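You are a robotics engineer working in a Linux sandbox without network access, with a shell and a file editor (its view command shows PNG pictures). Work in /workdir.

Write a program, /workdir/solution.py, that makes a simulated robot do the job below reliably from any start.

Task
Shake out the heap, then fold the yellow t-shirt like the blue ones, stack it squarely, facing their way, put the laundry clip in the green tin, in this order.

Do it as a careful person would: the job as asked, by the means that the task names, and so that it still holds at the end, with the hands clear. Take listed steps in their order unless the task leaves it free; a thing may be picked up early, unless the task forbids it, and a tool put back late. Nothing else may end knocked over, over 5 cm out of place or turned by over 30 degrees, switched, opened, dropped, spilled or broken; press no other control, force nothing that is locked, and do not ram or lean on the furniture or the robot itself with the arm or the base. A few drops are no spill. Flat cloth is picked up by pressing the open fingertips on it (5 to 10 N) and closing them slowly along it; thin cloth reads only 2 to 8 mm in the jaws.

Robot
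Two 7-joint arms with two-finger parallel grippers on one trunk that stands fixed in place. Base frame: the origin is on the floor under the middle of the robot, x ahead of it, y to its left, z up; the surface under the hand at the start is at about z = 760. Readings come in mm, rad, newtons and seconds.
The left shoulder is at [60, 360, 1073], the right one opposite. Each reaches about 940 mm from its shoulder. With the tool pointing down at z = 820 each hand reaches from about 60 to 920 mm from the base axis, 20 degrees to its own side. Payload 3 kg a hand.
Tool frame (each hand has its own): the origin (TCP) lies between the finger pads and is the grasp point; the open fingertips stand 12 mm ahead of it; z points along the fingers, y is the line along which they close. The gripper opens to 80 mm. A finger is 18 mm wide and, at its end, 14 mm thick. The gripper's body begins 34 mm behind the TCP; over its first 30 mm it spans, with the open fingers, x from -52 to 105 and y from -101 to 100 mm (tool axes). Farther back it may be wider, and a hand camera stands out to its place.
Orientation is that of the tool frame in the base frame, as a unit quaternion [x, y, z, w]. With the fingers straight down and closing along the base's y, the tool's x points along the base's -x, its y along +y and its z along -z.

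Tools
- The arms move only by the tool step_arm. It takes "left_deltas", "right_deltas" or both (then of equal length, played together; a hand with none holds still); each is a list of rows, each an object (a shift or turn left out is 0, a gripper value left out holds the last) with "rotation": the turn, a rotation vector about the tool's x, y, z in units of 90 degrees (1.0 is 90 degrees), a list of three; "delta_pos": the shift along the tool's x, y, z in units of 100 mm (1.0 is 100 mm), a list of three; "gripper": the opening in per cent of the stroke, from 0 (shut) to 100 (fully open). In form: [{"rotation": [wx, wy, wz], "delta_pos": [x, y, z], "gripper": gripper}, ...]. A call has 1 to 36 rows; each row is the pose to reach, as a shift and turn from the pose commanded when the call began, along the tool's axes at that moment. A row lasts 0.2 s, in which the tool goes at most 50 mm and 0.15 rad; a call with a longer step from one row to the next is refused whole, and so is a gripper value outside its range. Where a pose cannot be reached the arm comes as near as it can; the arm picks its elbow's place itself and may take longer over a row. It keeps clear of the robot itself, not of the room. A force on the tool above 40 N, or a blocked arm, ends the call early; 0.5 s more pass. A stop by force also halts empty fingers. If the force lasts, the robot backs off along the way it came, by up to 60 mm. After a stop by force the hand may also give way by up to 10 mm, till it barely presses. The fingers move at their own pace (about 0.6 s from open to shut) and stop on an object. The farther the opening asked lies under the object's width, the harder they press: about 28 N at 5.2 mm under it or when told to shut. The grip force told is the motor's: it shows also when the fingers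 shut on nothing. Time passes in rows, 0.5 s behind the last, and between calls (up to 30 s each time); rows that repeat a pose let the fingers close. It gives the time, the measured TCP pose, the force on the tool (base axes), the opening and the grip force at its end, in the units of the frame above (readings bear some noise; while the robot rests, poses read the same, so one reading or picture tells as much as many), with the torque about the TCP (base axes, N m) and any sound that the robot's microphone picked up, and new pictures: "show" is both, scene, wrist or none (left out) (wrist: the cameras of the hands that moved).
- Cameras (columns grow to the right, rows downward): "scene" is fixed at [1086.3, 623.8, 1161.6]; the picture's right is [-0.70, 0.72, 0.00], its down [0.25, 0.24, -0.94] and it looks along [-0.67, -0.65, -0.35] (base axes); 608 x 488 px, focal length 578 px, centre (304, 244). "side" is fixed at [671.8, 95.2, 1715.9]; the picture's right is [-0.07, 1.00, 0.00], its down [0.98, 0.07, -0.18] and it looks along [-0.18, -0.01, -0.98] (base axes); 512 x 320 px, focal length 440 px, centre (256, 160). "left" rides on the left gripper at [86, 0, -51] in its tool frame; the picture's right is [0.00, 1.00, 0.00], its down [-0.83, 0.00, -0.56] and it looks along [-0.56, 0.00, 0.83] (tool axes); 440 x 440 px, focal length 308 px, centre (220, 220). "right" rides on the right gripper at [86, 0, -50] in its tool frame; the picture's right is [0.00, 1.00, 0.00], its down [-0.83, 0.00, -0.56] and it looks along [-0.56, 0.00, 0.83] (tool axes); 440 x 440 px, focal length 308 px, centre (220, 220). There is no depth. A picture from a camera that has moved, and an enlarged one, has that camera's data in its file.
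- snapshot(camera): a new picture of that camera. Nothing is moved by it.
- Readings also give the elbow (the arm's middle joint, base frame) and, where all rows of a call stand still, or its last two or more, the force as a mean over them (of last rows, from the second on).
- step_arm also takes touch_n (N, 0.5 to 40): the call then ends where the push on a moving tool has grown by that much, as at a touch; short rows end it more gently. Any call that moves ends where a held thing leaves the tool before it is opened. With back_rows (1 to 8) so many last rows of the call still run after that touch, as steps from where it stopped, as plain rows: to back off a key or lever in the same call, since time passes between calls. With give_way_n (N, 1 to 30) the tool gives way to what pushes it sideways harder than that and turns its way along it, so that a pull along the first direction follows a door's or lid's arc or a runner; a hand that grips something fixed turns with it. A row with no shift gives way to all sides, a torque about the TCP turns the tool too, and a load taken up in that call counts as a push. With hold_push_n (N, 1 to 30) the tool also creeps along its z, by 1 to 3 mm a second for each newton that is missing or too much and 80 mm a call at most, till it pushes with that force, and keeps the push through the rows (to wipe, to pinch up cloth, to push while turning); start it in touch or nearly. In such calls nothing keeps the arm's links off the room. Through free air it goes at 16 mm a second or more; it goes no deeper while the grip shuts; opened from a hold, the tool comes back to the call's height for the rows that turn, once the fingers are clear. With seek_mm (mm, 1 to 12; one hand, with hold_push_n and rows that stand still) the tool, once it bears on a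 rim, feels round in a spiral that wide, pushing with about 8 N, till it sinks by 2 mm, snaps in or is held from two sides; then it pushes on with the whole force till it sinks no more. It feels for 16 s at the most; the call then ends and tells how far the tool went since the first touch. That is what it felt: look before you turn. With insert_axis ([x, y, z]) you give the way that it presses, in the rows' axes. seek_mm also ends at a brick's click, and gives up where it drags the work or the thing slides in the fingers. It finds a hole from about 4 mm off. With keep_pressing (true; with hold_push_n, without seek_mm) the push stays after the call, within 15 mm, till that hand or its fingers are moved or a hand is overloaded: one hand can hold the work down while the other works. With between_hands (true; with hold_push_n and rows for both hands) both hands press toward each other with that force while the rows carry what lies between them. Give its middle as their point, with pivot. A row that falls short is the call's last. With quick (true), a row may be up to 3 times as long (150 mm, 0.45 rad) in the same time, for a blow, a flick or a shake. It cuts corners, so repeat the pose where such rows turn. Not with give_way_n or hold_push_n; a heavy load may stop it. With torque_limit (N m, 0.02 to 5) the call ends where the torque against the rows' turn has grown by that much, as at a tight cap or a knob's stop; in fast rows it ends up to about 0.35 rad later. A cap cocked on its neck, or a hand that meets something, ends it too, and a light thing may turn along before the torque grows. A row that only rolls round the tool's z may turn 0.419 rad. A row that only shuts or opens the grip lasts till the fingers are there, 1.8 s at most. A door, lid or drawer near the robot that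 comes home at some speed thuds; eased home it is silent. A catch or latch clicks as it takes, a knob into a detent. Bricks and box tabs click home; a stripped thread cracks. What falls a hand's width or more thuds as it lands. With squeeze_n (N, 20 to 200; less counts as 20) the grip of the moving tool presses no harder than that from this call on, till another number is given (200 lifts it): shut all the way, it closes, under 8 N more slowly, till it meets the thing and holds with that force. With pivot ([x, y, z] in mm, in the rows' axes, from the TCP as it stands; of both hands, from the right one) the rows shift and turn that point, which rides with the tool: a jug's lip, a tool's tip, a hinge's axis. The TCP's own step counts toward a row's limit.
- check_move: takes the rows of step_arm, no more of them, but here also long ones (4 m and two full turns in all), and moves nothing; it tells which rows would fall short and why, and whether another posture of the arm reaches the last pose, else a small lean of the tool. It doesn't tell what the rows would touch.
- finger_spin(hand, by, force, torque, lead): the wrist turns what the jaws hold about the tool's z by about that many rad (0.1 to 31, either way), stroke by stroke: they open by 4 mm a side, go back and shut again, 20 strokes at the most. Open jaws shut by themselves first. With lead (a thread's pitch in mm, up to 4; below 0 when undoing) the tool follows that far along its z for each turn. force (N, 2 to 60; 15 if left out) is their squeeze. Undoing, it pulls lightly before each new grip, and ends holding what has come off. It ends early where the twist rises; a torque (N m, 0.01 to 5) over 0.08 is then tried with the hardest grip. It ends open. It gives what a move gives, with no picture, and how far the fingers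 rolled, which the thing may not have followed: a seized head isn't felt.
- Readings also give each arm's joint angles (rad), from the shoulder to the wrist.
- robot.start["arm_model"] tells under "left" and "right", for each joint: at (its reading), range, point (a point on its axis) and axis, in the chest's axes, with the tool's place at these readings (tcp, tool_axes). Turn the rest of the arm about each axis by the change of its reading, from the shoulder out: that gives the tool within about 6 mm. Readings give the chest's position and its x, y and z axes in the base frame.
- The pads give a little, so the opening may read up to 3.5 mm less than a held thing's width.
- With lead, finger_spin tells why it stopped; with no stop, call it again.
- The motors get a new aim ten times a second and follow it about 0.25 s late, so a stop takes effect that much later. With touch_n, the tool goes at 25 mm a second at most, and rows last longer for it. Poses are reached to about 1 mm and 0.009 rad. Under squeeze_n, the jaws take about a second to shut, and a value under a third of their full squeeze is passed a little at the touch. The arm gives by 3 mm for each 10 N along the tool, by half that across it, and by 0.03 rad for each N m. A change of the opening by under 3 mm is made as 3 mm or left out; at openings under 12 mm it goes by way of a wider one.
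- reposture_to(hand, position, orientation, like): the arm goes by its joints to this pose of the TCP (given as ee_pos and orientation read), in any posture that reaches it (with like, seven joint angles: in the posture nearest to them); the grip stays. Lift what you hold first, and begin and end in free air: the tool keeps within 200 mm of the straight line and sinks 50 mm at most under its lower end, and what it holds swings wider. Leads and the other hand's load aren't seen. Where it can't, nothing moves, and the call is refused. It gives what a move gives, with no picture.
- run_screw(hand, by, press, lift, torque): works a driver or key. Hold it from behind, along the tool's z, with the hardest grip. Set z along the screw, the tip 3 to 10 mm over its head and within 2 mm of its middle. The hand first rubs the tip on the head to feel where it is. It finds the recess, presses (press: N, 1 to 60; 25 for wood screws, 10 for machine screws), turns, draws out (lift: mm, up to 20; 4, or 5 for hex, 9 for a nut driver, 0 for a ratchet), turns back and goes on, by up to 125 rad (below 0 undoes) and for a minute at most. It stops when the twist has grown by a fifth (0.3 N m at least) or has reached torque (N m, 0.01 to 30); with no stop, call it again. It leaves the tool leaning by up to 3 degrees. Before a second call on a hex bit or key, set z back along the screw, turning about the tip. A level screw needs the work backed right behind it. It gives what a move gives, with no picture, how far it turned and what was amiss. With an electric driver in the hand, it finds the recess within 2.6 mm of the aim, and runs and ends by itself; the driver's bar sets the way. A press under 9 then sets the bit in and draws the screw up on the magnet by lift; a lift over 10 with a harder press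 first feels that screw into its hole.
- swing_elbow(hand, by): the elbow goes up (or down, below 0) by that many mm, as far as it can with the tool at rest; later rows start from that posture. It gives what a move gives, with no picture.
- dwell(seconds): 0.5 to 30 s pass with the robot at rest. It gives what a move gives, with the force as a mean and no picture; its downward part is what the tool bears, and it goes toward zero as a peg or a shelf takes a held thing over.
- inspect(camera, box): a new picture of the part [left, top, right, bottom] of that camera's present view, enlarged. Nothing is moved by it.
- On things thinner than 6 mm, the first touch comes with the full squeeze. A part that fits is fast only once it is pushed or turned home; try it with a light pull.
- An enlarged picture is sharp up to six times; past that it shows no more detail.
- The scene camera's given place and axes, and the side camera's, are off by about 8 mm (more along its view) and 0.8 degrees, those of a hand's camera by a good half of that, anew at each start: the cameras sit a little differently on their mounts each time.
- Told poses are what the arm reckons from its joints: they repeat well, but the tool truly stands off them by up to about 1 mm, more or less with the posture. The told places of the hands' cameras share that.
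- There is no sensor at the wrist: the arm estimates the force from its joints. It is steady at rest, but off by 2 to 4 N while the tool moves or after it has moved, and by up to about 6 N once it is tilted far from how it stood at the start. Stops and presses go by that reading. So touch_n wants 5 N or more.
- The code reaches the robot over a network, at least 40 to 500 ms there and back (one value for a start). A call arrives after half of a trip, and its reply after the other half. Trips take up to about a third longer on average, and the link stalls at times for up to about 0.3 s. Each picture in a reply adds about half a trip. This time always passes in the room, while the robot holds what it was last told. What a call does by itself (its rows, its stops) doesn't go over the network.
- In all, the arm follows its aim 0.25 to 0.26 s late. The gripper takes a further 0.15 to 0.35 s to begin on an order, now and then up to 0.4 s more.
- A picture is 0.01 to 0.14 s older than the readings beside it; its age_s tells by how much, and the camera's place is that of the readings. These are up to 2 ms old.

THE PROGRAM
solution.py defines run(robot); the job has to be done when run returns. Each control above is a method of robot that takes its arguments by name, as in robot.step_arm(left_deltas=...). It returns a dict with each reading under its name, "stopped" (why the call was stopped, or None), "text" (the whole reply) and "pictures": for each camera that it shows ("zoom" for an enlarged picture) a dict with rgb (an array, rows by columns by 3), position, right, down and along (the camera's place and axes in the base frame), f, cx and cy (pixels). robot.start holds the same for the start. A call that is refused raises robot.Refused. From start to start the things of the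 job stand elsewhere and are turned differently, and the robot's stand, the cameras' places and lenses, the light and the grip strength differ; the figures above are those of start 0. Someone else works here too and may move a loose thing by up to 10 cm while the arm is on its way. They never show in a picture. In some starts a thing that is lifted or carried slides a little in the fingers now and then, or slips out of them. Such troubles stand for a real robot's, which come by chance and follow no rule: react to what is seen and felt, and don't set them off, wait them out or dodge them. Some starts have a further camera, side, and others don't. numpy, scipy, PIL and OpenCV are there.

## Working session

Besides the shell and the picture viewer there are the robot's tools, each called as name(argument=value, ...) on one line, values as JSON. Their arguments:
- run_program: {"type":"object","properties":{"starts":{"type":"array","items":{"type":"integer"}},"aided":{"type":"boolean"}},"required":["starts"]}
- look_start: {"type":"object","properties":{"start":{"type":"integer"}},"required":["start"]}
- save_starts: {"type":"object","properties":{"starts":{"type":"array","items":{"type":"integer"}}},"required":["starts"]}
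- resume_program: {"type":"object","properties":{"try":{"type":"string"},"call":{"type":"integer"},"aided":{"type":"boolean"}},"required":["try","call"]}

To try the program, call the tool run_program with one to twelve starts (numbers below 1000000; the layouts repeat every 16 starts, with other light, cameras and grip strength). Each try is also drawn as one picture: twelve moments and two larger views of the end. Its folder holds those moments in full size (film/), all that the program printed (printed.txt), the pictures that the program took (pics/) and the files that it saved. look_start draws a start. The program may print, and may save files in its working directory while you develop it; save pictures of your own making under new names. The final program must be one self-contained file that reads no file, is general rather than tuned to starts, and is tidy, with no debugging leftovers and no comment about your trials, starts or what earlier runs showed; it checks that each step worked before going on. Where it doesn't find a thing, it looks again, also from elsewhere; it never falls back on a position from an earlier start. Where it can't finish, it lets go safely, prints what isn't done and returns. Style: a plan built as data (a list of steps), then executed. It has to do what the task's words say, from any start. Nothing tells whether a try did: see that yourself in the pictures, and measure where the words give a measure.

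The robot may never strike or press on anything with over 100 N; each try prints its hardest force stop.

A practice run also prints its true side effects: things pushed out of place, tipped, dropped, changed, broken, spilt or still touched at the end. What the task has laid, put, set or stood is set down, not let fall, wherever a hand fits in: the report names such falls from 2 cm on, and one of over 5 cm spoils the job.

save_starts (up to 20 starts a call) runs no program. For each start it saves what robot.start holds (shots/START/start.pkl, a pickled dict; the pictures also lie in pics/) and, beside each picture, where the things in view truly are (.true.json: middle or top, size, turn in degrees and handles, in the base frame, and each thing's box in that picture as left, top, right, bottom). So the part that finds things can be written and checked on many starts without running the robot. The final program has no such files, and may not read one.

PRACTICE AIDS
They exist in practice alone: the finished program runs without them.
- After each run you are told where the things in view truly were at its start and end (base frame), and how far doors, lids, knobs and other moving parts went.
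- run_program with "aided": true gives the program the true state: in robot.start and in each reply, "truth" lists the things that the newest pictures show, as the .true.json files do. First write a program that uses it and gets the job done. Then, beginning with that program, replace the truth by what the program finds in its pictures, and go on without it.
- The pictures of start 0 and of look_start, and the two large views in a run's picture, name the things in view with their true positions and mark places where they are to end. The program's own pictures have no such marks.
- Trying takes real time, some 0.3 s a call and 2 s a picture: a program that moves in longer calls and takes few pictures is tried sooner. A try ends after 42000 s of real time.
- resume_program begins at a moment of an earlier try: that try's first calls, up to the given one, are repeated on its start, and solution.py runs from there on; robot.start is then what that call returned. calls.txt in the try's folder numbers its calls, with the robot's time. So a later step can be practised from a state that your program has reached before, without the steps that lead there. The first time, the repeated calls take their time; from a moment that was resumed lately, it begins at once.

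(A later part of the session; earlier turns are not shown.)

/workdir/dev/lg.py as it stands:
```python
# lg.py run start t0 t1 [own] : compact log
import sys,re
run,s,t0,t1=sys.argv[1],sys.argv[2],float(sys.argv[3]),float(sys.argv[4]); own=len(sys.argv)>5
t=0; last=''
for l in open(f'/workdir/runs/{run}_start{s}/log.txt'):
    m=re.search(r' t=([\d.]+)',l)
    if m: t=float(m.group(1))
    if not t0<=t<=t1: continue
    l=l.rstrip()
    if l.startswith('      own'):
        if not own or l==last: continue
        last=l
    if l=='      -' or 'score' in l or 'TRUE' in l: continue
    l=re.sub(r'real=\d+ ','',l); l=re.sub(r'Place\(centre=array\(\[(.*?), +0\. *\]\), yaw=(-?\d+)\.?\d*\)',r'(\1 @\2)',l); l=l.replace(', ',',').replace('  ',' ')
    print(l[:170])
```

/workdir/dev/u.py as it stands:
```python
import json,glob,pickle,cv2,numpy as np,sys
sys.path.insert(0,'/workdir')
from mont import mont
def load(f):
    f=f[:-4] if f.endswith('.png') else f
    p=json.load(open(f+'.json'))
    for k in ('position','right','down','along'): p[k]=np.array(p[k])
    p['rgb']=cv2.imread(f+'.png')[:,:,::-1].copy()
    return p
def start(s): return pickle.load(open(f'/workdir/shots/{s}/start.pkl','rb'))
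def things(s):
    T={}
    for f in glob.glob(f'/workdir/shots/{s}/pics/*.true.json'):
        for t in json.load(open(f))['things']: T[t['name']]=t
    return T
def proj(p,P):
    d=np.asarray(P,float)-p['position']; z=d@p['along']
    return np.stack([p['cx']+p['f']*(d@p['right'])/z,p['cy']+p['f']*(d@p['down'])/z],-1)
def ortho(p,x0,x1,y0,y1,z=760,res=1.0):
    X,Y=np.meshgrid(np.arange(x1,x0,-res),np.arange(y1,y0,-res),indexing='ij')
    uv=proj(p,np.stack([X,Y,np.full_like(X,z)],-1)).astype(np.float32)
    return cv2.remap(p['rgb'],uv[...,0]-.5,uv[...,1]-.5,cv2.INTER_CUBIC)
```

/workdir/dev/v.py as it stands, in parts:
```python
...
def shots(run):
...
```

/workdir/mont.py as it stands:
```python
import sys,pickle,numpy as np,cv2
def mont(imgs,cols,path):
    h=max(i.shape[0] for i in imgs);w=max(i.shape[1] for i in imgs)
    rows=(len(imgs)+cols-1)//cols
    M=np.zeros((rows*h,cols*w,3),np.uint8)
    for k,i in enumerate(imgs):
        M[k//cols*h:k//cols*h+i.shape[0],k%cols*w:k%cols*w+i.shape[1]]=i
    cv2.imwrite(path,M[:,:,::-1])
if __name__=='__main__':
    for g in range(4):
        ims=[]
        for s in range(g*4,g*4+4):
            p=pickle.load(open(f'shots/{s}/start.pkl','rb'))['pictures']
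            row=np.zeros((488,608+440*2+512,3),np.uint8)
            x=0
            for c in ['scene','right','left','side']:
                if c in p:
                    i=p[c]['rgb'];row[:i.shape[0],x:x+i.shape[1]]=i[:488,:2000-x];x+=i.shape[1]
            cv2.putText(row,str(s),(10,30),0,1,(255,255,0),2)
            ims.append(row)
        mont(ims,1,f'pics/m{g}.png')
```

```bash
cd /workdir && cat dev/e11.py | cut -c1-240 | head -50; for r in runs/013_start* runs/014_start4; do echo == $r; grep -v "own\|      -" $r/log.txt | cut -c1-150 | head -14; done
```

```text
EDGE=553.0
X,Y,Z=np.eye(3)
class Lost(Exception): pass
def flat(v): return np.array([v[0],v[1],0.])
def heading(deg): return np.array([np.cos(np.radians(deg)),np.sin(np.radians(deg)),0.])
class Job:
    def __init__(s,robot):
        s.b=Arms(robot); s.robot=robot; s.T={}
        s.k=k=int(robot.start['left_ee_pos'][0]*10)+int(robot.start['right_ee_pos'][0]*10)
        s.span=(400,430)[k%2]; s.sv=(105,130)[k//2%2]; s.diag=(0,45)[k//4%2]
        note('var',s.span,s.sv,s.diag)
        s.grid=Grid(480,1080,-520,700); s.learn()
    def learn(s):
        for t in s.b.now.get('truth') or []:
            s.T['low' if t['name']=='folded blue t-shirt' and t['centre'][2]<790 else t['name']]=t
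    def own(s):
        s.learn(); t=s.T['yellow t-shirt']; return np.array(t['own_corners']),np.array(t['neck'])
    def free(s,*way,**k): return s.b.go(*way,step=90,turn=.3,quick=True,**k)
    def look(s,y,x=670,tag='look',z=TABLE+4):
        b=s.b
        s.free({h:to(flat(b.aim[h])+Z*max(b.aim[h][2],900)) for h in HANDS},
               {h:to([x,y+SIDE[h]*165,1080],-90*SIDE[h],0,80,0) for h in HANDS},{'rows':1},show='wrist',tag=tag)
        s.learn()
        M=[s.grid.warp(b.now['pictures'][h],yellow(b.now['pictures'][h])*255,z)>127 for h in HANDS]
        return M[0]&M[1]
    def grasp_tip(s,h,mask,tip,gap):
        G=s.grid
        D=cv2.distanceTransform(mask.astype(np.uint8),cv2.DIST_L2,3)*G.cell
        C=G.xy[(np.linalg.norm(G.xy-tip[:2],axis=2)<70)&(D>0)]
        best=None
        for dev in range(-40,41,10):
            yaw=-90*SIDE[h]+dev
            c=tool_axes(yaw)[:2,1]*(gap/2+7)
            ok=np.minimum(G.at(D,C+c),G.at(D,C-c))
            cost=np.linalg.norm(C-tip[:2],axis=1)+6*np.maximum(0,7-ok)+abs(dev)*.15
            i=np.argmin(cost)
            if best is None or cost[i]<best[0]: best=(cost[i],C[i],yaw)
        note('grasp_tip',h,np.round(tip),best)
        return best[1:]
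    def pinch(s,P,gap,force=7,extra=0):
        b=s.b
        at=lambda z:{h:to([g[0][0],g[0][1],z],g[1],g[2],gap,0) for h,g in P.items()}
        if not s.free(at(TABLE+170),{**at(TABLE+70),'step':50},{**at(TABLE+21+extra),'step':25},tag='over'): raise Lost('blocked')
        b.go(*[{h:to(grip=g) for h in P} for g in (gap,gap,0)],hold_push_n=force,show='wrist',tag='pinched')
        s.holds(*P)
    def holds(s,*hs):
        for h in hs:
            if s.b.opening(h)<0.8: raise Lost(h+' is empty')
    def both(s,x,y,z,d,yaw=None,pitch=None,grip=None):
== runs/013_start1
look      t=1.4 real=4 L [760, 391, 1079] 80.1 [-4, -2, -2] R [600, -248, 1080] 80.1 [0, -1, 0] 
before [('folded blue', [823, 384, 795], -87.0), ('low', [836, 378, 774], -89.0), ('flat wooden', [830, 381, 764], -88.0)]
over rim  t=3.9 real=8 L [694, 376, 790] 80.1 [-2, 0, 1] R [600, -248, 1080] 80.1 [-2, 0, -1] 
pressed   t=5.1 real=12 L [695, 376, 781] 79.7 [-9, -1, 16] R [599, -248, 1080] 80.1 [-1, 0, -1] 
slid      t=7.8 real=24 L [714, 502, 781] 79.7 [-2, -11, 24] R [599, -248, 1080] 80.1 [-1, -1, 0] 
slid [(15, 0), (15, 130)] 4 22 [('folded blue', [843, 507, 795], -87.0), ('low', [855, 501, 774], -90.0), ('flat wooden', [850, 504, 764], -89.0)]
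look FAIL t=9.6 real=29 L [760, 516, 1066] 80.1 [-2, -2, -1] R [600, -247, 1080] 80.1 [0, -2, 1] 
after [('folded blue', [838, 512, 795], -87.0), ('low', [850, 506, 774], -89.0), ('flat wooden', [845, 509, 764], -88.0)]
over rim  t=11.8 real=33 L [709, 504, 790] 80.1 [-1, -1, 2] R [600, -247, 1080] 80.1 [-2, 0, 1] 
pressed   t=13.0 real=37 L [711, 504, 782] 80.1 [-4, -2, 7] R [600, -247, 1080] 80.1 [-2, 0, 1] 
slid      t=15.7 real=48 L [699, 374, 782] 79.9 [7, 0, 14] R [600, -248, 1080] 80.1 [-2, -2, 1] 
slid [(0, -130), (-15, -130)] 4 16 [('folded blue', [827, 383, 795], -87.0), ('low', [840, 377, 774], -89.0), ('flat wooden', [834, 380, 764], -88.0)]
look      t=17.7 real=54 L [760, 378, 1069] 80.1 [-2, 1, -2] R [600, -247, 1080] 80.1 [0, -1, 2] 
after [('folded blue', [821, 383, 795], -87.0), ('low', [833, 377, 774], -89.0), ('flat wooden', [828, 379, 764], -88.0)]
== runs/013_start10
look      t=2.3 real=6 L [760, 392, 1080] 80.0 [1, 1, 1] R [599, -245, 1080] 80.0 [0, -1, 1] 
before [('folded blue', [878, 379, 795], -89.0), ('low', [889, 371, 774], -91.0), ('flat wooden', [885, 376, 764], -90.0)]
over rim  t=5.0 real=11 L [750, 376, 790] 80.0 [1, 1, 2] R [598, -245, 1080] 80.0 [0, -1, 1] 
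pressed   t=6.3 real=15 L [751, 375, 782] 80.0 [-2, 0, 14] R [598, -245, 1081] 80.0 [0, -1, 1] 
slid      t=9.1 real=29 L [767, 502, 782] 80.0 [-3, -10, 24] R [598, -245, 1081] 80.0 [1, -2, 0] 
slid [(15, 0), (15, 130)] 4 22 [('folded blue', [896, 485, 795], -93.0), ('low', [906, 474, 774], -95.0), ('flat wooden', [903, 482, 764], -94.0)]
look FAIL t=12.1 real=37 L [761, 508, 1066] 80.0 [1, 1, 1] R [599, -245, 1080] 80.0 [1, -1, -1] 
after [('folded blue', [893, 487, 795], -93.0), ('low', [903, 476, 774], -96.0), ('flat wooden', [899, 484, 764], -94.0)]
over rim  t=14.4 real=41 L [764, 494, 791] 80.0 [2, 1, 1] R [599, -245, 1081] 80.0 [0, -1, 0] 
pressed   t=15.8 real=45 L [766, 495, 782] 79.8 [-4, 1, 12] R [598, -245, 1081] 80.0 [0, -1, 0] 
slid      t=18.6 real=58 L [753, 363, 782] 80.0 [6, 2, 12] R [599, -245, 1080] 80.0 [1, 0, 0] 
slid [(0, -130), (-15, -130)] 4 16 [('folded blue', [882, 382, 795], -87.0), ('low', [894, 376, 774], -90.0), ('flat wooden', [889, 379, 764], -89.0)]
look      t=20.9 real=65 L [760, 355, 1071] 80.0 [1, 0, 1] R [599, -245, 1080] 80.0 [1, -1, 0] 
after [('folded blue', [879, 382, 795], -87.0), ('low', [891, 376, 774], -90.0), ('flat wooden', [886, 379, 764], -89.0)]
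== runs/013_start15
look      t=2.3 real=5 L [760, 195, 1080] 80.1 [0, 0, 0] R [601, -444, 1080] 80.1 [2, -1, 0] 
before [('folded blue', [880, 170, 795], -81.0), ('low', [893, 170, 774], -83.0), ('flat wooden', [887, 168, 764], -82.0)]
over rim  t=5.6 real=11 L [753, 149, 790] 80.1 [0, 0, 0] R [601, -444, 1080] 80.1 [2, -2, -1] 
pressed   t=7.0 real=15 L [755, 148, 781] 80.1 [-6, 2, 15] R [600, -445, 1081] 80.1 [1, -2, -1] 
slid      t=9.7 real=28 L [772, 281, 781] 79.8 [0, 2, 23] R [600, -445, 1080] 80.1 [1, -2, 0] 
slid [(15, 0), (15, 130)] 4 22 [('folded blue', [900, 284, 795], -83.0), ('low', [914, 281, 774], -86.0), ('flat wooden', [907, 282, 764], -85.0)]
look FAIL t=11.8 real=35 L [760, 297, 1065] 80.1 [-1, 0, -1] R [601, -444, 1080] 80.1 [0, -1, 0] 
after [('folded blue', [896, 283, 795], -84.0), ('low', [909, 280, 774], -86.0), ('flat wooden', [903, 281, 764], -85.0)]
over rim  t=14.0 real=39 L [767, 270, 790] 80.1 [0, -1, 0] R [601, -445, 1080] 80.1 [0, -2, 0] 
pressed   t=15.3 real=42 L [770, 269, 781] 79.8 [-5, -1, 13] R [600, -445, 1080] 80.1 [0, -2, 0] 
slid      t=18.1 real=55 L [755, 138, 781] 79.8 [1, -2, 16] R [600, -445, 1080] 80.1 [2, -1, 1] 
slid [(0, -130), (-15, -130)] 4 16 [('folded blue', [884, 170, 795], -78.0), ('low', [897, 171, 774], -80.0), ('flat wooden', [891, 168, 764], -79.0)]
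look FAIL t=20.1 real=61 L [761, 155, 1068] 80.1 [0, 0, -1] R [601, -444, 1080] 80.1 [2, 0, -1] 
after [('folded blue', [884, 170, 795], -78.0), ('low', [897, 171, 774], -80.0), ('flat wooden', [891, 168, 764], -79.0)]
== runs/013_start4
look      t=2.3 real=5 L [760, 438, 1081] 79.9 [-1, 0, 0] R [599, -202, 1080] 79.9 [2, 0, 1] 
before [('folded blue', [822, 439, 795], -88.0), ('low', [833, 431, 774], -91.0), ('flat wooden', [829, 436, 764], -90.0)]
over rim  t=5.6 real=11 L [693, 436, 790] 79.9 [0, 1, 0] R [600, -202, 1080] 79.9 [2, -1, 0] 
pressed   t=6.9 real=15 L [695, 437, 781] 79.7 [-4, 1, 18] R [599, -202, 1080] 79.9 [2, -1, 0] 
slid      t=9.7 real=28 L [711, 568, 781] 79.9 [-1, 3, 22] R [599, -203, 1080] 79.9 [1, -1, 0] 
slid [(15, 0), (15, 130)] 4 22 [('folded blue', [839, 560, 795], -90.0), ('low', [849, 551, 774], -93.0), ('flat wooden', [846, 557, 764], -92.0)]
look FAIL t=11.9 real=35 L [761, 562, 1066] 79.9 [1, 1, 0] R [600, -202, 1080] 79.9 [0, 0, 0] 
after [('folded blue', [838, 560, 795], -90.0), ('low', [848, 551, 774], -93.0), ('flat wooden', [844, 556, 764], -91.0)]
over rim  t=14.3 real=39 L [708, 560, 790] 79.9 [0, 1, 1] R [599, -202, 1080] 79.9 [1, 1, 0] 
pressed   t=15.6 real=43 L [709, 560, 781] 79.9 [-3, 2, 11] R [599, -202, 1080] 79.9 [1, 1, 0] 
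slid      t=18.4 real=56 L [699, 428, 781] 79.9 [6, 0, 15] R [599, -203, 1080] 79.9 [1, 1, 0] 
slid [(0, -130), (-15, -130)] 4 16 [('folded blue', [828, 445, 795], -85.0), ('low', [842, 441, 774], -87.0), ('flat wooden', [835, 442, 764], -86.0)]
look      t=20.5 real=62 L [759, 428, 1069] 79.9 [1, 1, 0] R [600, -202, 1080] 79.9 [1, 2, -1] 
after [('folded blue', [825, 447, 795], -83.0), ('low', [838, 445, 774], -86.0), ('flat wooden', [832, 445, 764], -85.0)]
== runs/013_start6
look      t=1.4 real=4 L [760, 193, 1080] 79.9 [1, 1, -2] R [600, -447, 1080] 79.9 [0, 0, 0] 
before [('folded blue', [840, 168, 795], -98.0), ('low', [849, 153, 774], -101.0), ('flat wooden', [846, 164, 764], -99.0)]
over rim  t=3.6 real=8 L [713, 185, 790] 79.9 [0, 0, -2] R [600, -447, 1080] 79.9 [0, 0, 0] 
pressed   t=4.8 real=11 L [714, 184, 781] 79.9 [-6, 0, 16] R [599, -447, 1081] 79.9 [0, 1, 0] 
slid      t=7.3 real=23 L [732, 318, 781] 79.9 [0, 2, 23] R [600, -447, 1081] 79.9 [-1, 0, 0] 
slid [(15, 0), (15, 130)] 4 22 [('folded blue', [858, 287, 795], -100.0), ('low', [866, 273, 774], -102.0), ('flat wooden', [864, 283, 764], -101.0)]
look FAIL t=9.3 real=29 L [761, 290, 1064] 79.9 [0, 0, -4] R [600, -447, 1080] 79.9 [-1, 0, 0] 
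after [('folded blue', [852, 287, 795], -99.0), ('low', [861, 273, 774], -102.0), ('flat wooden', [858, 283, 764], -100.0)]
over rim  t=11.3 real=33 L [724, 306, 790] 79.9 [1, 2, -2] R [600, -447, 1080] 79.9 [0, 1, 0] 
pressed   t=12.4 real=36 L [726, 306, 781] 79.9 [-3, 1, 12] R [600, -447, 1081] 79.9 [0, 0, 0] 
slid      t=15.0 real=48 L [713, 176, 781] 79.9 [5, 0, 15] R [600, -448, 1081] 79.9 [-1, 0, 0] 
slid [(0, -130), (-15, -130)] 4 16 [('folded blue', [845, 180, 795], -92.0), ('low', [856, 170, 774], -94.0), ('flat wooden', [852, 177, 764], -93.0)]
look FAIL t=16.9 real=54 L [761, 158, 1069] 79.9 [0, -1, -2] R [600, -447, 1080] 79.9 [0, 0, 1] 
after [('folded blue', [842, 181, 795], -91.0), ('low', [852, 171, 774], -94.0), ('flat wooden', [849, 178, 764], -93.0)]
== runs/013_start8
look      t=2.3 real=5 L [760, 287, 1080] 80.0 [1, -1, -1] R [600, -351, 1080] 80.0 [0, -1, -1] 
before [('folded blue', [836, 279, 795], -92.0), ('low', [846, 268, 774], -95.0), ('flat wooden', [843, 275, 764], -93.0)]
over rim  t=5.0 real=10 L [708, 282, 790] 80.0 [1, 0, 1] R [600, -351, 1080] 80.0 [0, -1, 0] 
pressed   t=6.4 real=14 L [708, 282, 781] 79.7 [-6, 1, 18] R [600, -351, 1080] 80.0 [0, -2, 0] 
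slid      t=9.2 real=27 L [726, 406, 781] 79.8 [0, -11, 22] R [600, -351, 1080] 80.0 [0, -1, 1] 
slid [(15, 0), (15, 130)] 4 22 [('folded blue', [855, 402, 795], -92.0), ('low', [865, 391, 774], -95.0), ('flat wooden', [862, 399, 764], -94.0)]
look FAIL t=11.3 real=33 L [760, 412, 1066] 80.0 [2, -1, -1] R [601, -350, 1080] 80.0 [0, -1, 0] 
after [('folded blue', [849, 411, 795], -92.0), ('low', [859, 400, 774], -94.0), ('flat wooden', [856, 407, 764], -93.0)]
over rim  t=13.7 real=37 L [720, 413, 790] 80.0 [0, 0, 1] R [600, -351, 1080] 80.0 [0, 0, -1] 
pressed   t=15.0 real=41 L [721, 414, 781] 79.9 [-3, 1, 7] R [600, -351, 1080] 80.0 [0, -1, -1] 
slid      t=17.9 real=54 L [710, 285, 781] 79.9 [7, 1, 13] R [600, -351, 1080] 80.0 [-1, 1, -1] 
slid [(0, -130), (-15, -130)] 4 16 [('folded blue', [839, 283, 795], -91.0), ('low', [849, 273, 774], -94.0), ('flat wooden', [845, 279, 764], -92.0)]
look      t=20.1 real=60 L [759, 276, 1070] 80.0 [1, 0, -1] R [600, -351, 1080] 80.0 [1, 0, 0] 
after [('folded blue', [834, 282, 795], -91.0), ('low', [844, 272, 774], -94.0), ('flat wooden', [840, 279, 764], -93.0)]
== runs/014_start4
over      t=99.5 real=31 L [607, 265, 781] 35.6 [-1, 0, 0] R [598, -78, 781] 35.6 [1, 0, 0] 
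pinched   t=102.1 real=74 L [608, 265, 775] 3.1 [1, 2, 8] R [598, -80, 776] 3.4 [1, 1, 8] 
hang      t=104.8 real=126 L [490, 286, 1126] 3.1 [0, 1, -1] R [491, -61, 1126] 3.2 [1, 1, -1] 
dragged   t=108.6 real=197 L [860, 284, 905] 3.1 [-1, 1, -1] R [859, -61, 904] 3.2 [1, 1, -2] 
apex      t=111.2 real=239 L [755, 284, 936] 3.1 [0, 2, -1] R [755, -61, 935] 3.1 [1, 0, -2] 
laid      t=114.0 real=306 L [575, 284, 779] 3.1 [1, 1, 3] R [574, -61, 780] 3.1 [3, -1, 4] 
released  t=117.2 real=397 L [564, 285, 846] 24.1 [-1, 0, -1] R [563, -61, 845] 24.1 [2, -1, -1] 
strip     t=120.2 real=410 L [641, 119, 1076] 79.9 [0, 1, 0] R [600, -280, 1075] 79.9 [1, 0, 0] 
strip 576.0 748.0 -82.0 352.0 fold 107.0
ready     t=122.8 real=419 L [621, 355, 996] 59.9 [0, 1, -1] R [620, -146, 994] 59.9 [2, 0, -3] 
      joints ([-0.06, 0.12, 0.08, 2.12, -0.02, 0.9, -0.77], [179, 361, 1377]) ([0.24, 0.24, 0.13, 1.97, -0.03, 0.95, -0.4], [206, -313, 1361])
over      t=128.1 real=476 L [595, 107, 785] 59.9 [0, 0, -1] R [721, 105, 782] 59.9 [2, -2, -1] 
      joints ([0.63, 0.65, -0.06, 2.26, 0.52, -0.3, -0.16], [270, 213, 1275]) ([0.35, 1.31, 0.55, 0.83, -0.56, 1.01, -2.36], [350, -210, 1086])
pinched   t=134.2 real=685 L [603, 105, 779] 7.0 [-1, 2, 11] R [723, 106, 778] 6.5 [0, -2, 9] 
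```

```bash
cd /workdir/dev && python3 - <<'E'
from u import *
import v
ims=[]
for s,i in ((12,0),(10,-3),(0,-1)):
    S=v.shots(f'/workdir/runs/017_start{s}'); K=[x for x in S if x[0]['tag']=='over rim']
    d,g=K[i]; print(d['t'],list(g))
    ims.append(cv2.resize(np.clip(load(g['left'])['rgb']*1.5,0,255).astype(np.uint8),(500,500)))
for s in (12,10,1):
    S=v.shots(f'/workdir/runs/017_start{s}'); K=[x for x in S if x[0]['tag']=='.peer' and 955<x[0]['L'][2]<972 and x[0]['L'][0]>620]
    d,g=K[0]; c={12:(844,261),10:(885,376),1:(830,381)}[s]
    im=np.clip(ortho(load(g['left']),c[0]-160,c[0]+140,c[1]-150,c[1]+150,769,.6)*1.6,0,255).astype(np.uint8); ims.append(im)
mont(ims,3,'/workdir/pics/a.png')
E
```

```text
117.4 ['left', 'scene']
270.3 ['left', 'scene']
173.9 ['left', 'scene']
```

View /workdir/pics/a.png

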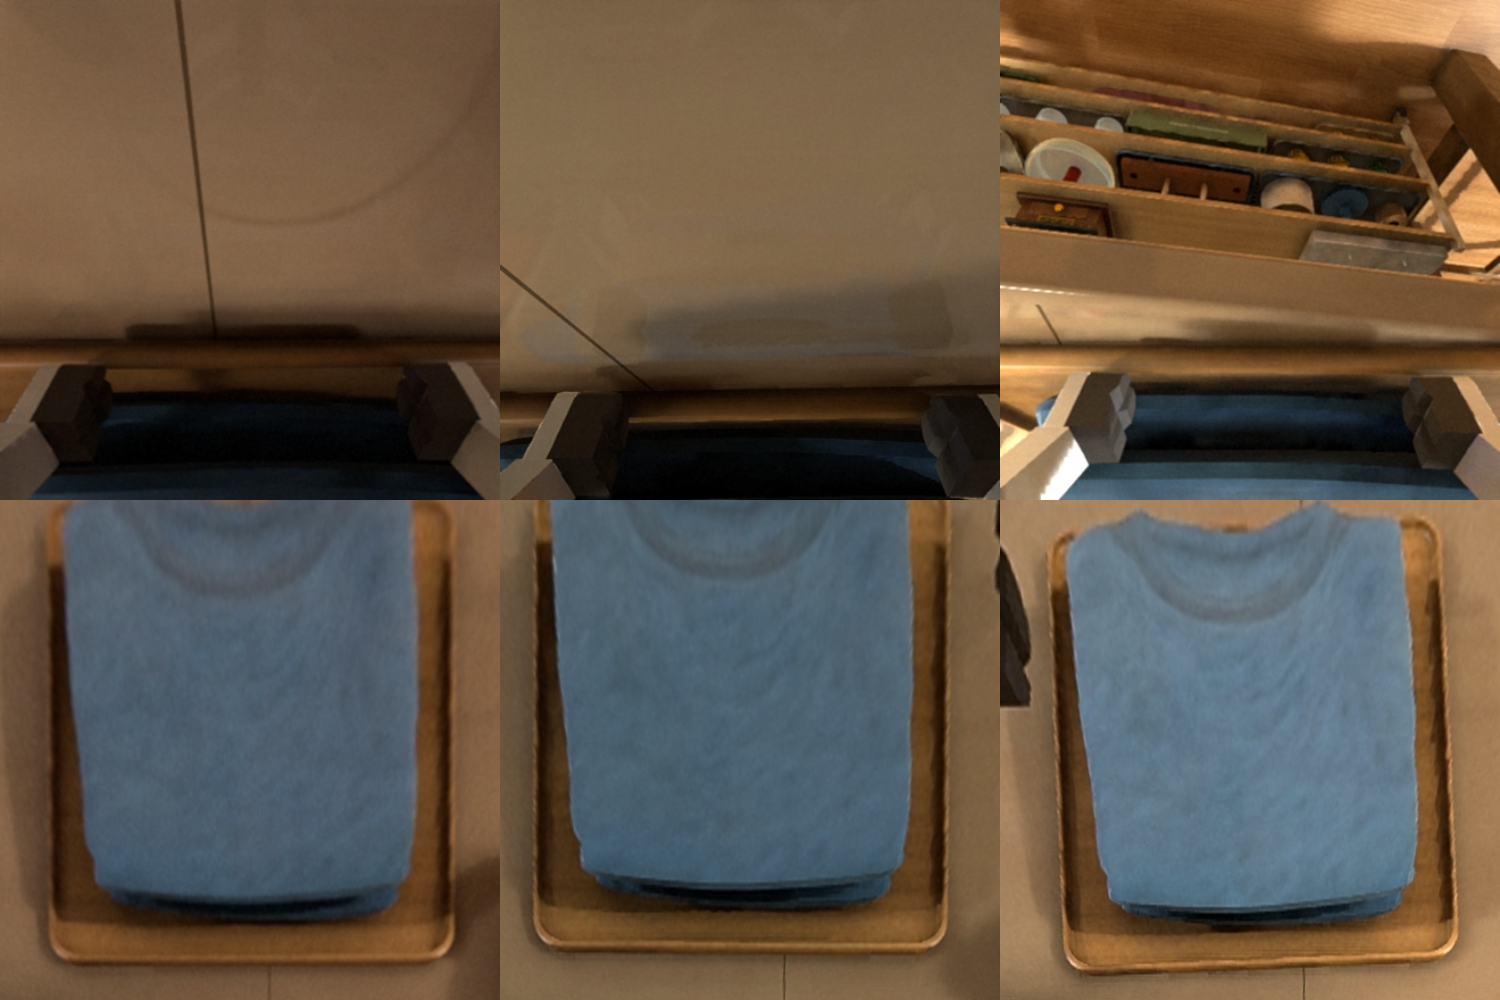

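```bash
cd /workdir/dev && python3 lg.py 017 11 14 50 | cut -c1-85; echo ...; python3 lg.py 017 11 186 222 | cut -c1-85; echo; python3 lg.py 017 9 198 212 | cut -c1-85; for s in 10 12; do echo; grep -B14 -A8 "TROUBLE the clip" ../runs/017_start$s/log.txt | grep -E "seen clip|over clip|^clip" | cut -c1-85; done
```

```text
tin    t=17.0 L [635,540,849] 22.0 [0,0,0] R [560,-345,1100] 80.0 [3,0,-1]
.peer   t=18.5 L [638,609,990] 79.4 [-1,0,0] R [560,-345,1100] 80.0 [1,-2,-1]
  seen tin [635.1 502.2] -85.9 err [2.1 1.2] 0.1
STEP set the clip aside
.peer   t=21.6 L [558,252,976] 79.4 [0,0,0] R [560,-345,1100] 80.0 [1,-2,2]
  seen clip [652.6 250.1] -60.9 err [3.6 0.1] -0.9
over clip t=23.5 L [653,251,870] 49.6 [0,-1,1] R [560,-345,1100] 80.0 [3,0,1]
.carry_clip t=25.1 L [652,248,777] 49.6 [1,0,2] R [560,-345,1100] 80.0 [1,-1,2]
clip   t=26.5 L [652,248,777] 0.0 [1,0,2] R [560,-345,1100] 80.0 [1,-1,2]
TROUBLE the clip is not in the fingers
.recover t=28.6 L [651,248,910] 45.3 [2,0,0] R [560,-345,1100] 45.0 [3,-1,1]
STEP set the clip aside
.peer   t=30.5 L [557,251,976] 80.0 [1,0,1] R [560,-345,1100] 80.0 [3,1,1]
  seen clip [620.4 308.5] -63.4 err [ 2.4 -1.5] -3.4
over clip t=33.1 L [620,308,870] 49.9 [0,0,0] R [560,-345,1100] 80.0 [3,-1,0]
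.carry_clip t=34.6 L [621,308,777] 49.9 [1,1,1] R [560,-345,1100] 80.0 [2,-1,1]
clip   t=36.0 L [621,308,777] 17.1 [1,1,1] R [560,-345,1100] 80.0 [2,-1,1]
.carry_clip t=39.3 L [648,633,778] 17.1 [1,0,0] R [560,-345,1100] 80.0 [0,-2,1]
.carry_clip t=41.1 L [648,632,871] 30.1 [0,0,0] R [560,-345,1100] 80.0 [-1,0,0]
STEP make room for the shirt
STEP shake out the heap
look   t=44.1 L [694,160,1079] 80.0 [1,0,1] R [694,-170,1080] 80.0 [2,0,1]
pinch {'left': (654. , 64.8 @-50),'right': (764. ,-69.2 @90)} {'left': 10,'right': 10
over   t=46.5 L [654,65,784] 40.0 [0,1,0] R [764,-69,784] 40.0 [5,-1,1]
...
slid   t=186.0 L [710,300,780] 80.0 [-2,-5,15] R [558,-169,1098] 80.0 [1,0,1]
.slide_tray t=187.4 L [686,298,847] 80.0 [0,0,0] R [559,-169,1098] 80.0 [1,-1,1]
.peer   t=188.8 L [654,308,960] 80.0 [0,0,1] R [558,-169,1098] 80.0 [2,0,2]
  seen tray [855.9 296.3] -2.2 err [5.9 3.3] -0.2
STEP put the tin back
.peer   t=191.6 L [634,606,989] 80.0 [0,0,0] R [559,-169,1098] 80.0 [2,0,0]
  seen tin [635.2 502.1] -86.5 err [2.2 1.1] -0.5
tin    t=195.3 L [639,381,844] 21.7 [0,-1,0] R [558,-169,1098] 80.0 [0,-1,0]
.peer   t=197.5 L [638,516,987] 80.0 [0,0,0] R [558,-169,1098] 80.0 [0,-1,0]
  seen tin [641.1 420.8] -86.3 err [2.1 1.8] -0.3
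STEP put the clip in the tin
.peer   t=198.9 L [640,524,987] 80.0 [0,-1,1] R [558,-169,1098] 80.0 [0,-1,-1]
  seen tin [641.4 420.6] -85.2 err [2.4 1.6] 0.8
.peer   t=201.3 L [552,632,977] 80.0 [0,0,0] R [558,-168,1099] 80.0 [1,-3,1]
  seen clip [649. 631.2] 0.0 err [ 5. -0.8] -3.0
over clip t=202.7 L [646,634,870] 49.9 [-1,1,0] R [558,-168,1098] 80.0 [2,0,1]
.carry_clip t=204.2 L [644,636,778] 49.9 [0,1,1] R [558,-168,1099] 80.0 [3,-2,0]
clip   t=205.4 L [644,636,777] 17.7 [-1,0,0] R [558,-168,1099] 80.0 [3,-2,0]
.carry_clip FAIL t=209.3 L [639,426,781] 17.7 [0,0,0] R [558,-168,1098] 80.0 [2,1,1] 
TROUBLE stopped in row 15 (left hand): the force on the tool passed its limit at 40 N
.recover t=210.7 L [638,426,910] 43.7 [1,0,-1] R [558,-168,1098] 45.0 [2,-2,0]
STEP put the clip in the tin
.peer   t=212.3 L [642,525,990] 47.4 [-1,0,0] R [558,-168,1098] 80.0 [2,0,1]
.peer   t=214.7 L [449,421,1120] 47.4 [1,-1,-1] R [558,-168,1098] 80.0 [2,0,0]
.peer   t=217.0 L [567,331,1120] 47.4 [0,0,-1] R [558,-168,1099] 80.0 [1,-1,0]
.peer   t=219.5 L [568,560,1120] 47.4 [0,2,-1] R [558,-168,1098] 80.0 [2,-2,2]
.peer   t=221.9 L [568,99,1120] 47.4 [0,1,-1] R [557,-298,1098] 80.0 [4,0,1]

.peer   t=199.1 L [618,422,983] 79.5 [0,0,-2] R [557,-186,1102] 79.9 [-2,-1,0]
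  seen tin [616.1 320.8] -96.7 err [ 0.1 -1.2] 0.3
.peer   t=201.8 L [544,629,970] 79.5 [1,0,0] R [557,-186,1102] 79.9 [0,-1,-1]
  seen clip [631.6 627.3] 0.0 err [ 2.6 -2.7] 0.0
over clip t=203.6 L [634,625,864] 49.5 [0,0,-2] R [558,-186,1102] 79.9 [-1,1,0]
.carry_clip FAIL t=205.6 L [634,627,772] 49.5 [-1,-2,2] R [557,-186,1102] 79.9 [0,-3,
TROUBLE stopped in row 4 (left hand): the force on the tool passed its limit at 40 N 
.recover t=207.4 L [633,627,910] 44.5 [0,-1,-1] R [557,-186,1102] 44.9 [0,-1,-1]
STEP put the clip in the tin
.peer   t=209.9 L [617,426,991] 79.5 [1,0,-3] R [557,-186,1102] 79.9 [1,0,-2]
  seen tin [616.4 320.6] -96.0 err [ 0.4 -1.4] 1.0

   seen clip [643.7 672.3] 0.0 err [ 1.7 -0.7] 0.0
over clip t=309.9 real=5273 L [645, 672, 869] 49.9 [2, 1, 0] R [558, -133, 1093] 79.6
clip      t=313.4 real=5287 L [646, 672, 777] 0.0 [2, 0, 2] R [558, -133, 1093] 79.6 

   seen clip [638.7 629.4] 0.0 err [ 1.7 -1.6] 3.0
over clip t=193.3 real=4354 L [638, 632, 866] 49.9 [0, 1, 0] R [561, -162, 1095] 79.6
clip      t=196.3 real=4363 L [637, 632, 773] 0.0 [0, 0, 0] R [561, -162, 1095] 79.6 
```

View /workdir/runs/017_start11/film.png

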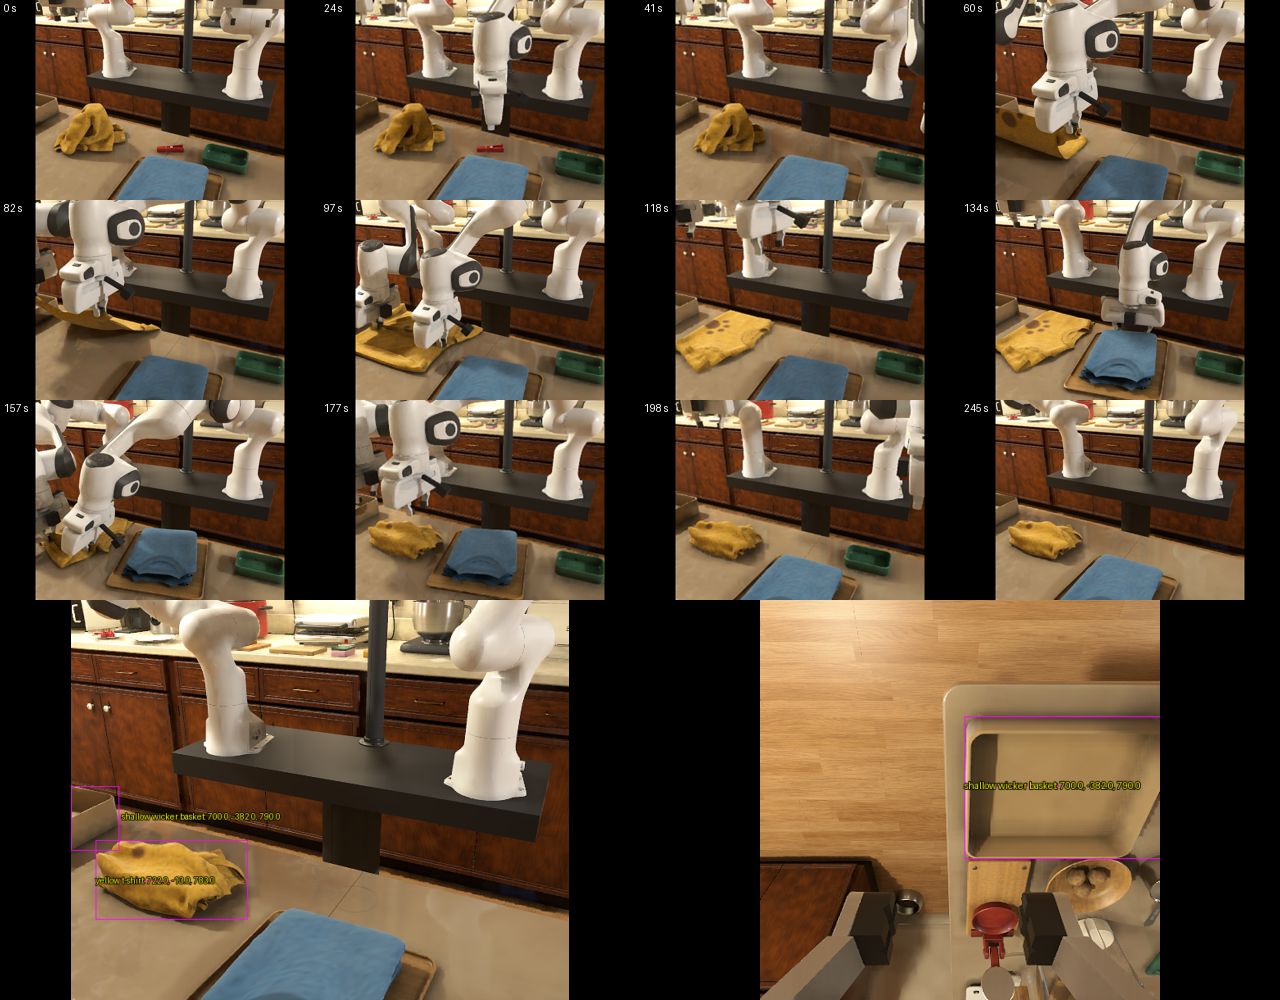

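```bash
cd /workdir/dev && ls ../runs/017_start2; sed -n 44,47p ../runs/017_start2/calls.txt | cut -c1-300; python3 - <<'E'
from u import *
s=start(2); m=s['arm_model']
for h in m: 
    if h in('left','right'): print(h,[(j['at'],j['range']) for j in (m[h]['joints'] if isinstance(m[h],dict) and 'joints' in m[h] else m[h])])
print([k for k in s])
E
python3 lg.py 017 8 36 100 own | cut -c1-125
```

```text
calls.txt
film
film.png
log.txt
pics
printed.txt
solution.py
44 125.7 s step_arm
45 129.4 s step_arm
46 135.6 s step_arm
47 138.6 s step_arm
.carry_clip t=37.1 L [637,629,870] 29.6 [2,0,-1] R [560,-341,1100] 80.0 [0,-1,1]
   own [[765,-3,762],[710,-10,761],[671,91,761],[746,-75,761]] neck [614,17,762] open 0.2 top 884.0
STEP make room for the shirt
STEP shake out the heap
look   t=40.3 L [692,163,1080] 79.9 [1,0,0] R [691,-167,1080] 80.0 [1,0,-1]
pinch {'left': (651.4, 62.4 @-50),'right': (761.4,-67.6 @90)} {'left': 10,'right': 10}
over   t=43.7 L [652,62,784] 39.8 [0,-1,0] R [761,-68,784] 40.0 [1,0,2]
   own [[765,-3,762],[710,-10,761],[672,91,761],[746,-74,761]] neck [612,17,762] open 0.2 top 870.0
pinched  t=49.9 L [653,60,777] 5.0 [1,-1,7] R [762,-66,779] 7.0 [-1,-2,6]
   own [[766,-3,762],[711,-10,761],[657,77,761],[757,-74,760]] neck [616,23,761] open 0.18 top 866.0
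hang   t=53.1 L [518,165,1167] 4.9 [-1,-7,-1] R [517,-215,1166] 6.6 [0,6,-1]
   own [[528,-172,914],[534,106,914],[519,182,1138],[520,-226,1138]] neck [519,-47,1043] open 0.13 top 1172.0
shaken  t=55.4 L [520,166,1166] 4.9 [1,-6,-2] R [519,-214,1165] 6.6 [2,6,-1]
   own [[499,-182,909],[500,110,911],[520,183,1137],[521,-226,1138]] neck [499,-46,1040] open 0.15 top 1171.0
trail   t=58.5 L [782,164,899] 4.9 [0,-6,0] R [781,-214,897] 6.6 [-1,6,-1]
   own [[672,-191,762],[688,122,766],[783,182,870],[784,-225,869]] neck [781,-45,772] open 0.32 top 904.0
.shake_out t=61.5 L [778,101,906] 44.8 [0,0,1] R [777,-150,906] 44.6 [0,0,-1]
   own [[672,-191,762],[688,122,767],[794,133,765],[792,-175,770]] neck [787,-42,766] open 0.36 top 824.0
STEP spread the shirt face up
look   t=64.1 L [670,142,1076] 79.8 [0,0,1] R [669,-189,1075] 79.6 [1,0,0]
hem (684. ,-39.4 @-2) 306.23520372419625 True
pinch {'left': (721.3, 94.4 @-92),'right': ( 710.7,-175.6 @87)} {'left': 0,'right': -7}
over   t=66.5 L [722,95,778] 35.8 [0,0,8] R [710,-176,778] 36.2 [1,-1,4]
   own [[673,-191,762],[689,123,766],[796,135,767],[792,-183,775]] neck [787,-42,766] open 0.36 top 822.0
pinched  t=72.7 L [723,95,778] 6.2 [4,-2,7] R [711,-176,777] 2.2 [1,0,7]
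   own [[677,-190,774],[678,122,766],[783,135,767],[776,-185,777]] neck [779,-43,766] open 0.35 top 821.0
hang   t=76.5 L [503,105,1208] 5.8 [1,-1,0] R [504,-154,1210] 2.2 [0,0,0]
   own [[473,-169,1179],[470,5,961],[492,137,1115],[529,-94,891]] neck [504,-10,1100] open 0.17 top 1205.0
shaken  t=79.0 L [502,104,1210] 5.8 [0,0,-1] R [503,-154,1211] 2.2 [0,0,-1]
   own [[473,-172,1180],[481,-1,957],[499,137,1112],[518,-97,885]] neck [505,-9,1097] open 0.17 top 1206.0
trail   t=82.8 L [764,105,917] 5.8 [1,2,0] R [764,-154,918] 2.2 [0,-2,1]
   own [[732,-172,891],[626,12,770],[763,134,818],[558,-73,767]] neck [753,-6,807] open 0.26 top 913.0
lifted  t=87.0 L [864,104,1180] 3.8 [-1,1,-2] R [865,-155,1181] 2.2 [0,1,-1]
   own [[844,-170,1148],[863,2,929],[885,128,1084],[875,-86,856]] neck [878,-8,1071] open 0.16 top 1180.0
draped  t=91.4 L [457,105,799] 3.8 [0,0,1] R [459,-153,800] 2.2 [1,1,1]
   own [[448,-171,757],[656,-8,762],[456,135,700],[751,-91,767]] neck [535,-5,788] open 0.37 top 799.0
.spread  t=94.1 L [459,104,899] 44.9 [3,-1,-1] R [460,-153,900] 44.6 [1,0,-1]
   own [[573,-161,10],[644,-25,43],[753,-6,18],[377,70,6]] neck [539,-46,2] open 0.37 top 54.0
STEP fold the shirt across
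look   t=96.3 L [690,141,1077] 79.9 [0,1,-2] R [692,-190,1078] 79.6 [0,-1,-1]
TROUBLE the shirt is not in view
.recover t=98.3 L [691,141,1077] 44.9 [1,1,-2] R [692,-190,1078] 44.6 [0,-1,-1]
STEP shake out the heapTraceback (most recent call last):
  File "<stdin>", line 4, in <module>
TypeError: string indices must be integers, not 'str'
```

```bash
cd /workdir/dev && python3 lg.py 017 3 30 100 own | cut -c1-125
```

```text
pinched  t=35.1 L [648,167,776] 6.4 [-1,0,8] R [757,32,779] 7.6 [-2,0,7]
   own [[766,97,762],[711,90,761],[663,181,760],[755,28,760]] neck [614,118,762] open 0.18 top 878.0
hang   t=37.9 L [519,265,1167] 6.2 [-1,-4,1] R [518,-118,1168] 7.2 [-1,4,1]
   own [[522,-76,904],[517,207,914],[532,278,1133],[522,-125,1137]] neck [520,43,1041] open 0.12 top 1173.0
shaken  t=40.0 L [518,265,1167] 6.0 [0,-2,2] R [518,-118,1169] 7.2 [-2,4,2]
   own [[525,-84,902],[527,208,913],[534,278,1135],[523,-126,1138]] neck [528,41,1039] open 0.12 top 1173.0
trail   t=42.9 L [790,267,897] 6.2 [-2,-2,-1] R [791,-114,899] 7.2 [-1,4,2]
   own [[639,-88,762],[663,224,767],[807,280,865],[795,-122,868]] neck [772,45,773] open 0.37 top 903.0
.shake_out t=45.4 L [786,201,905] 45.2 [-1,-1,0] R [787,-50,906] 45.2 [-2,-1,0]
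   own [[640,-88,762],[663,224,767],[803,232,769],[793,-68,787]] neck [775,45,766] open 0.43 top 818.0
STEP spread the shirt face up
look   t=47.3 L [670,240,1076] 80.0 [1,1,-2] R [670,-90,1077] 80.0 [-2,0,2]
hem (657. , 62.7 @-4) 310.7796647144082 True
pinch {'left': (698.6,197.5 @-94),'right': (679.2,-76.6 @85)} {'left': 0,'right': -7}
over   t=49.4 L [698,198,776] 35.6 [-2,2,1] R [680,-77,779] 36.2 [-1,-1,3]
   own [[640,-88,762],[663,224,767],[803,232,769],[793,-68,785]] neck [775,45,766] open 0.43 top 817.0
pinched  t=55.5 L [698,197,775] 4.6 [0,0,7] R [679,-77,775] 4.0 [0,0,6]
   own [[656,-90,761],[679,222,766],[793,232,765],[782,-69,783]] neck [764,45,766] open 0.38 top 816.0
hang   t=59.0 L [501,205,1207] 4.6 [0,1,-1] R [502,-50,1206] 3.8 [0,1,1]
   own [[491,-62,1172],[484,228,1177],[511,270,883],[563,-57,897]] neck [536,79,817] open 0.18 top 1206.0
shaken  t=61.5 L [501,205,1208] 4.6 [-1,-1,-1] R [501,-51,1208] 3.8 [-1,0,0]
   own [[490,-63,1173],[485,228,1178],[486,236,880],[547,-65,891]] neck [536,81,815] open 0.16 top 1208.0
trail   t=64.9 L [764,205,917] 4.6 [0,2,0] R [764,-53,917] 3.8 [-1,1,1]
   own [[746,-66,888],[747,228,889],[511,217,742],[535,-106,733]] neck [544,79,657] open 0.55 top 916.0
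forward  t=67.6 L [814,206,811] 4.6 [1,1,0] R [814,-54,811] 3.8 [-1,-1,2]
   own [[800,-65,779],[799,228,781],[540,224,780],[543,-102,764]] neck [542,80,686] open 0.67 top 811.0
.spread  t=70.7 L [815,205,911] 44.6 [-1,-1,0] R [815,-54,910] 44.6 [0,0,1]
   own [[799,-70,768],[803,233,766],[539,224,780],[543,-101,764]] neck [544,80,686] open 0.68 top 799.0
STEP fold the shirt across
look   t=73.2 L [690,241,1076] 79.6 [0,1,-1] R [691,-88,1077] 79.6 [-1,-2,1]
paw (660. , 77.7 @180) 0.46
TROUBLE the shirt's front does not show
.recover t=75.1 L [690,242,1076] 44.6 [0,1,-1] R [691,-88,1077] 44.6 [-1,-2,1]
STEP shake out the heap
look   t=76.9 L [677,243,1076] 79.6 [0,1,1] R [677,-86,1077] 79.6 [-2,0,0]
pinch {'left': (786.6,229.3 @-90),'right': ( 522.6,-100.7 @90)} {'left': 1,'right': 10}
over   t=79.5 L [786,230,780] 39.6 [0,0,2] R [522,-101,782] 39.6 [-2,0,2]
   own [[799,-70,768],[804,233,764],[539,224,780],[545,-102,756]] neck [545,80,686] open 0.68 top 799.0
pinched  t=81.5 L [787,230,778] 0.0 [0,0,7] R [522,-101,777] 0.0 [-1,0,2]
   own [[796,-68,768],[785,232,763],[534,224,777],[546,-103,754]] neck [545,78,682] open 0.66 top 800.0
TROUBLE the left hand holds no cloth
.recover t=85.0 L [786,230,906] 44.4 [-1,-1,-2] R [522,-100,909] 45.0 [-2,0,0]
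   own [[796,-69,768],[798,231,766],[536,225,778],[544,-116,761]] neck [544,81,683] open 0.68 top 799.0
STEP shake out the heap
look   t=86.8 L [677,242,1077] 79.6 [-1,-1,-1] R [677,-88,1078] 80.0 [-1,1,2]
   own [[796,-69,768],[798,231,766],[536,225,778],[544,-116,761]] neck [545,81,683] open 0.68 top 799.0
pinch {'left': (782.5,229.1 @-90),'right': ( 538.5,-120.9 @90)} {'left': 1,'right': 10}
over   t=89.2 L [782,229,781] 39.6 [1,0,0] R [540,-119,788] 40.0 [-4,0,14]
   own [[796,-69,768],[799,231,765],[536,225,778],[544,-116,760]] neck [545,81,683] open 0.68 top 799.0
pinched  t=95.3 L [783,229,778] 0.0 [1,0,7] R [539,-120,788] 0.0 [-3,0,6]
   own [[796,-68,768],[781,232,763],[534,225,777],[542,-114,758]] neck [546,80,682] open 0.66 top 800.0
TROUBLE the left hand holds no cloth
.recover t=98.8 L [783,229,905] 44.8 [1,0,1] R [540,-121,909] 45.2 [-1,1,1]
   own [[796,-68,768],[788,230,767],[534,225,777],[543,-115,759]] neck [546,80,682] open 0.67 top 800.0
STEP shake out the heap
```

```bash
cd /workdir/dev && python3 v.py 017 "look:1,look:2" top 6 2.2
```

```text
24
```

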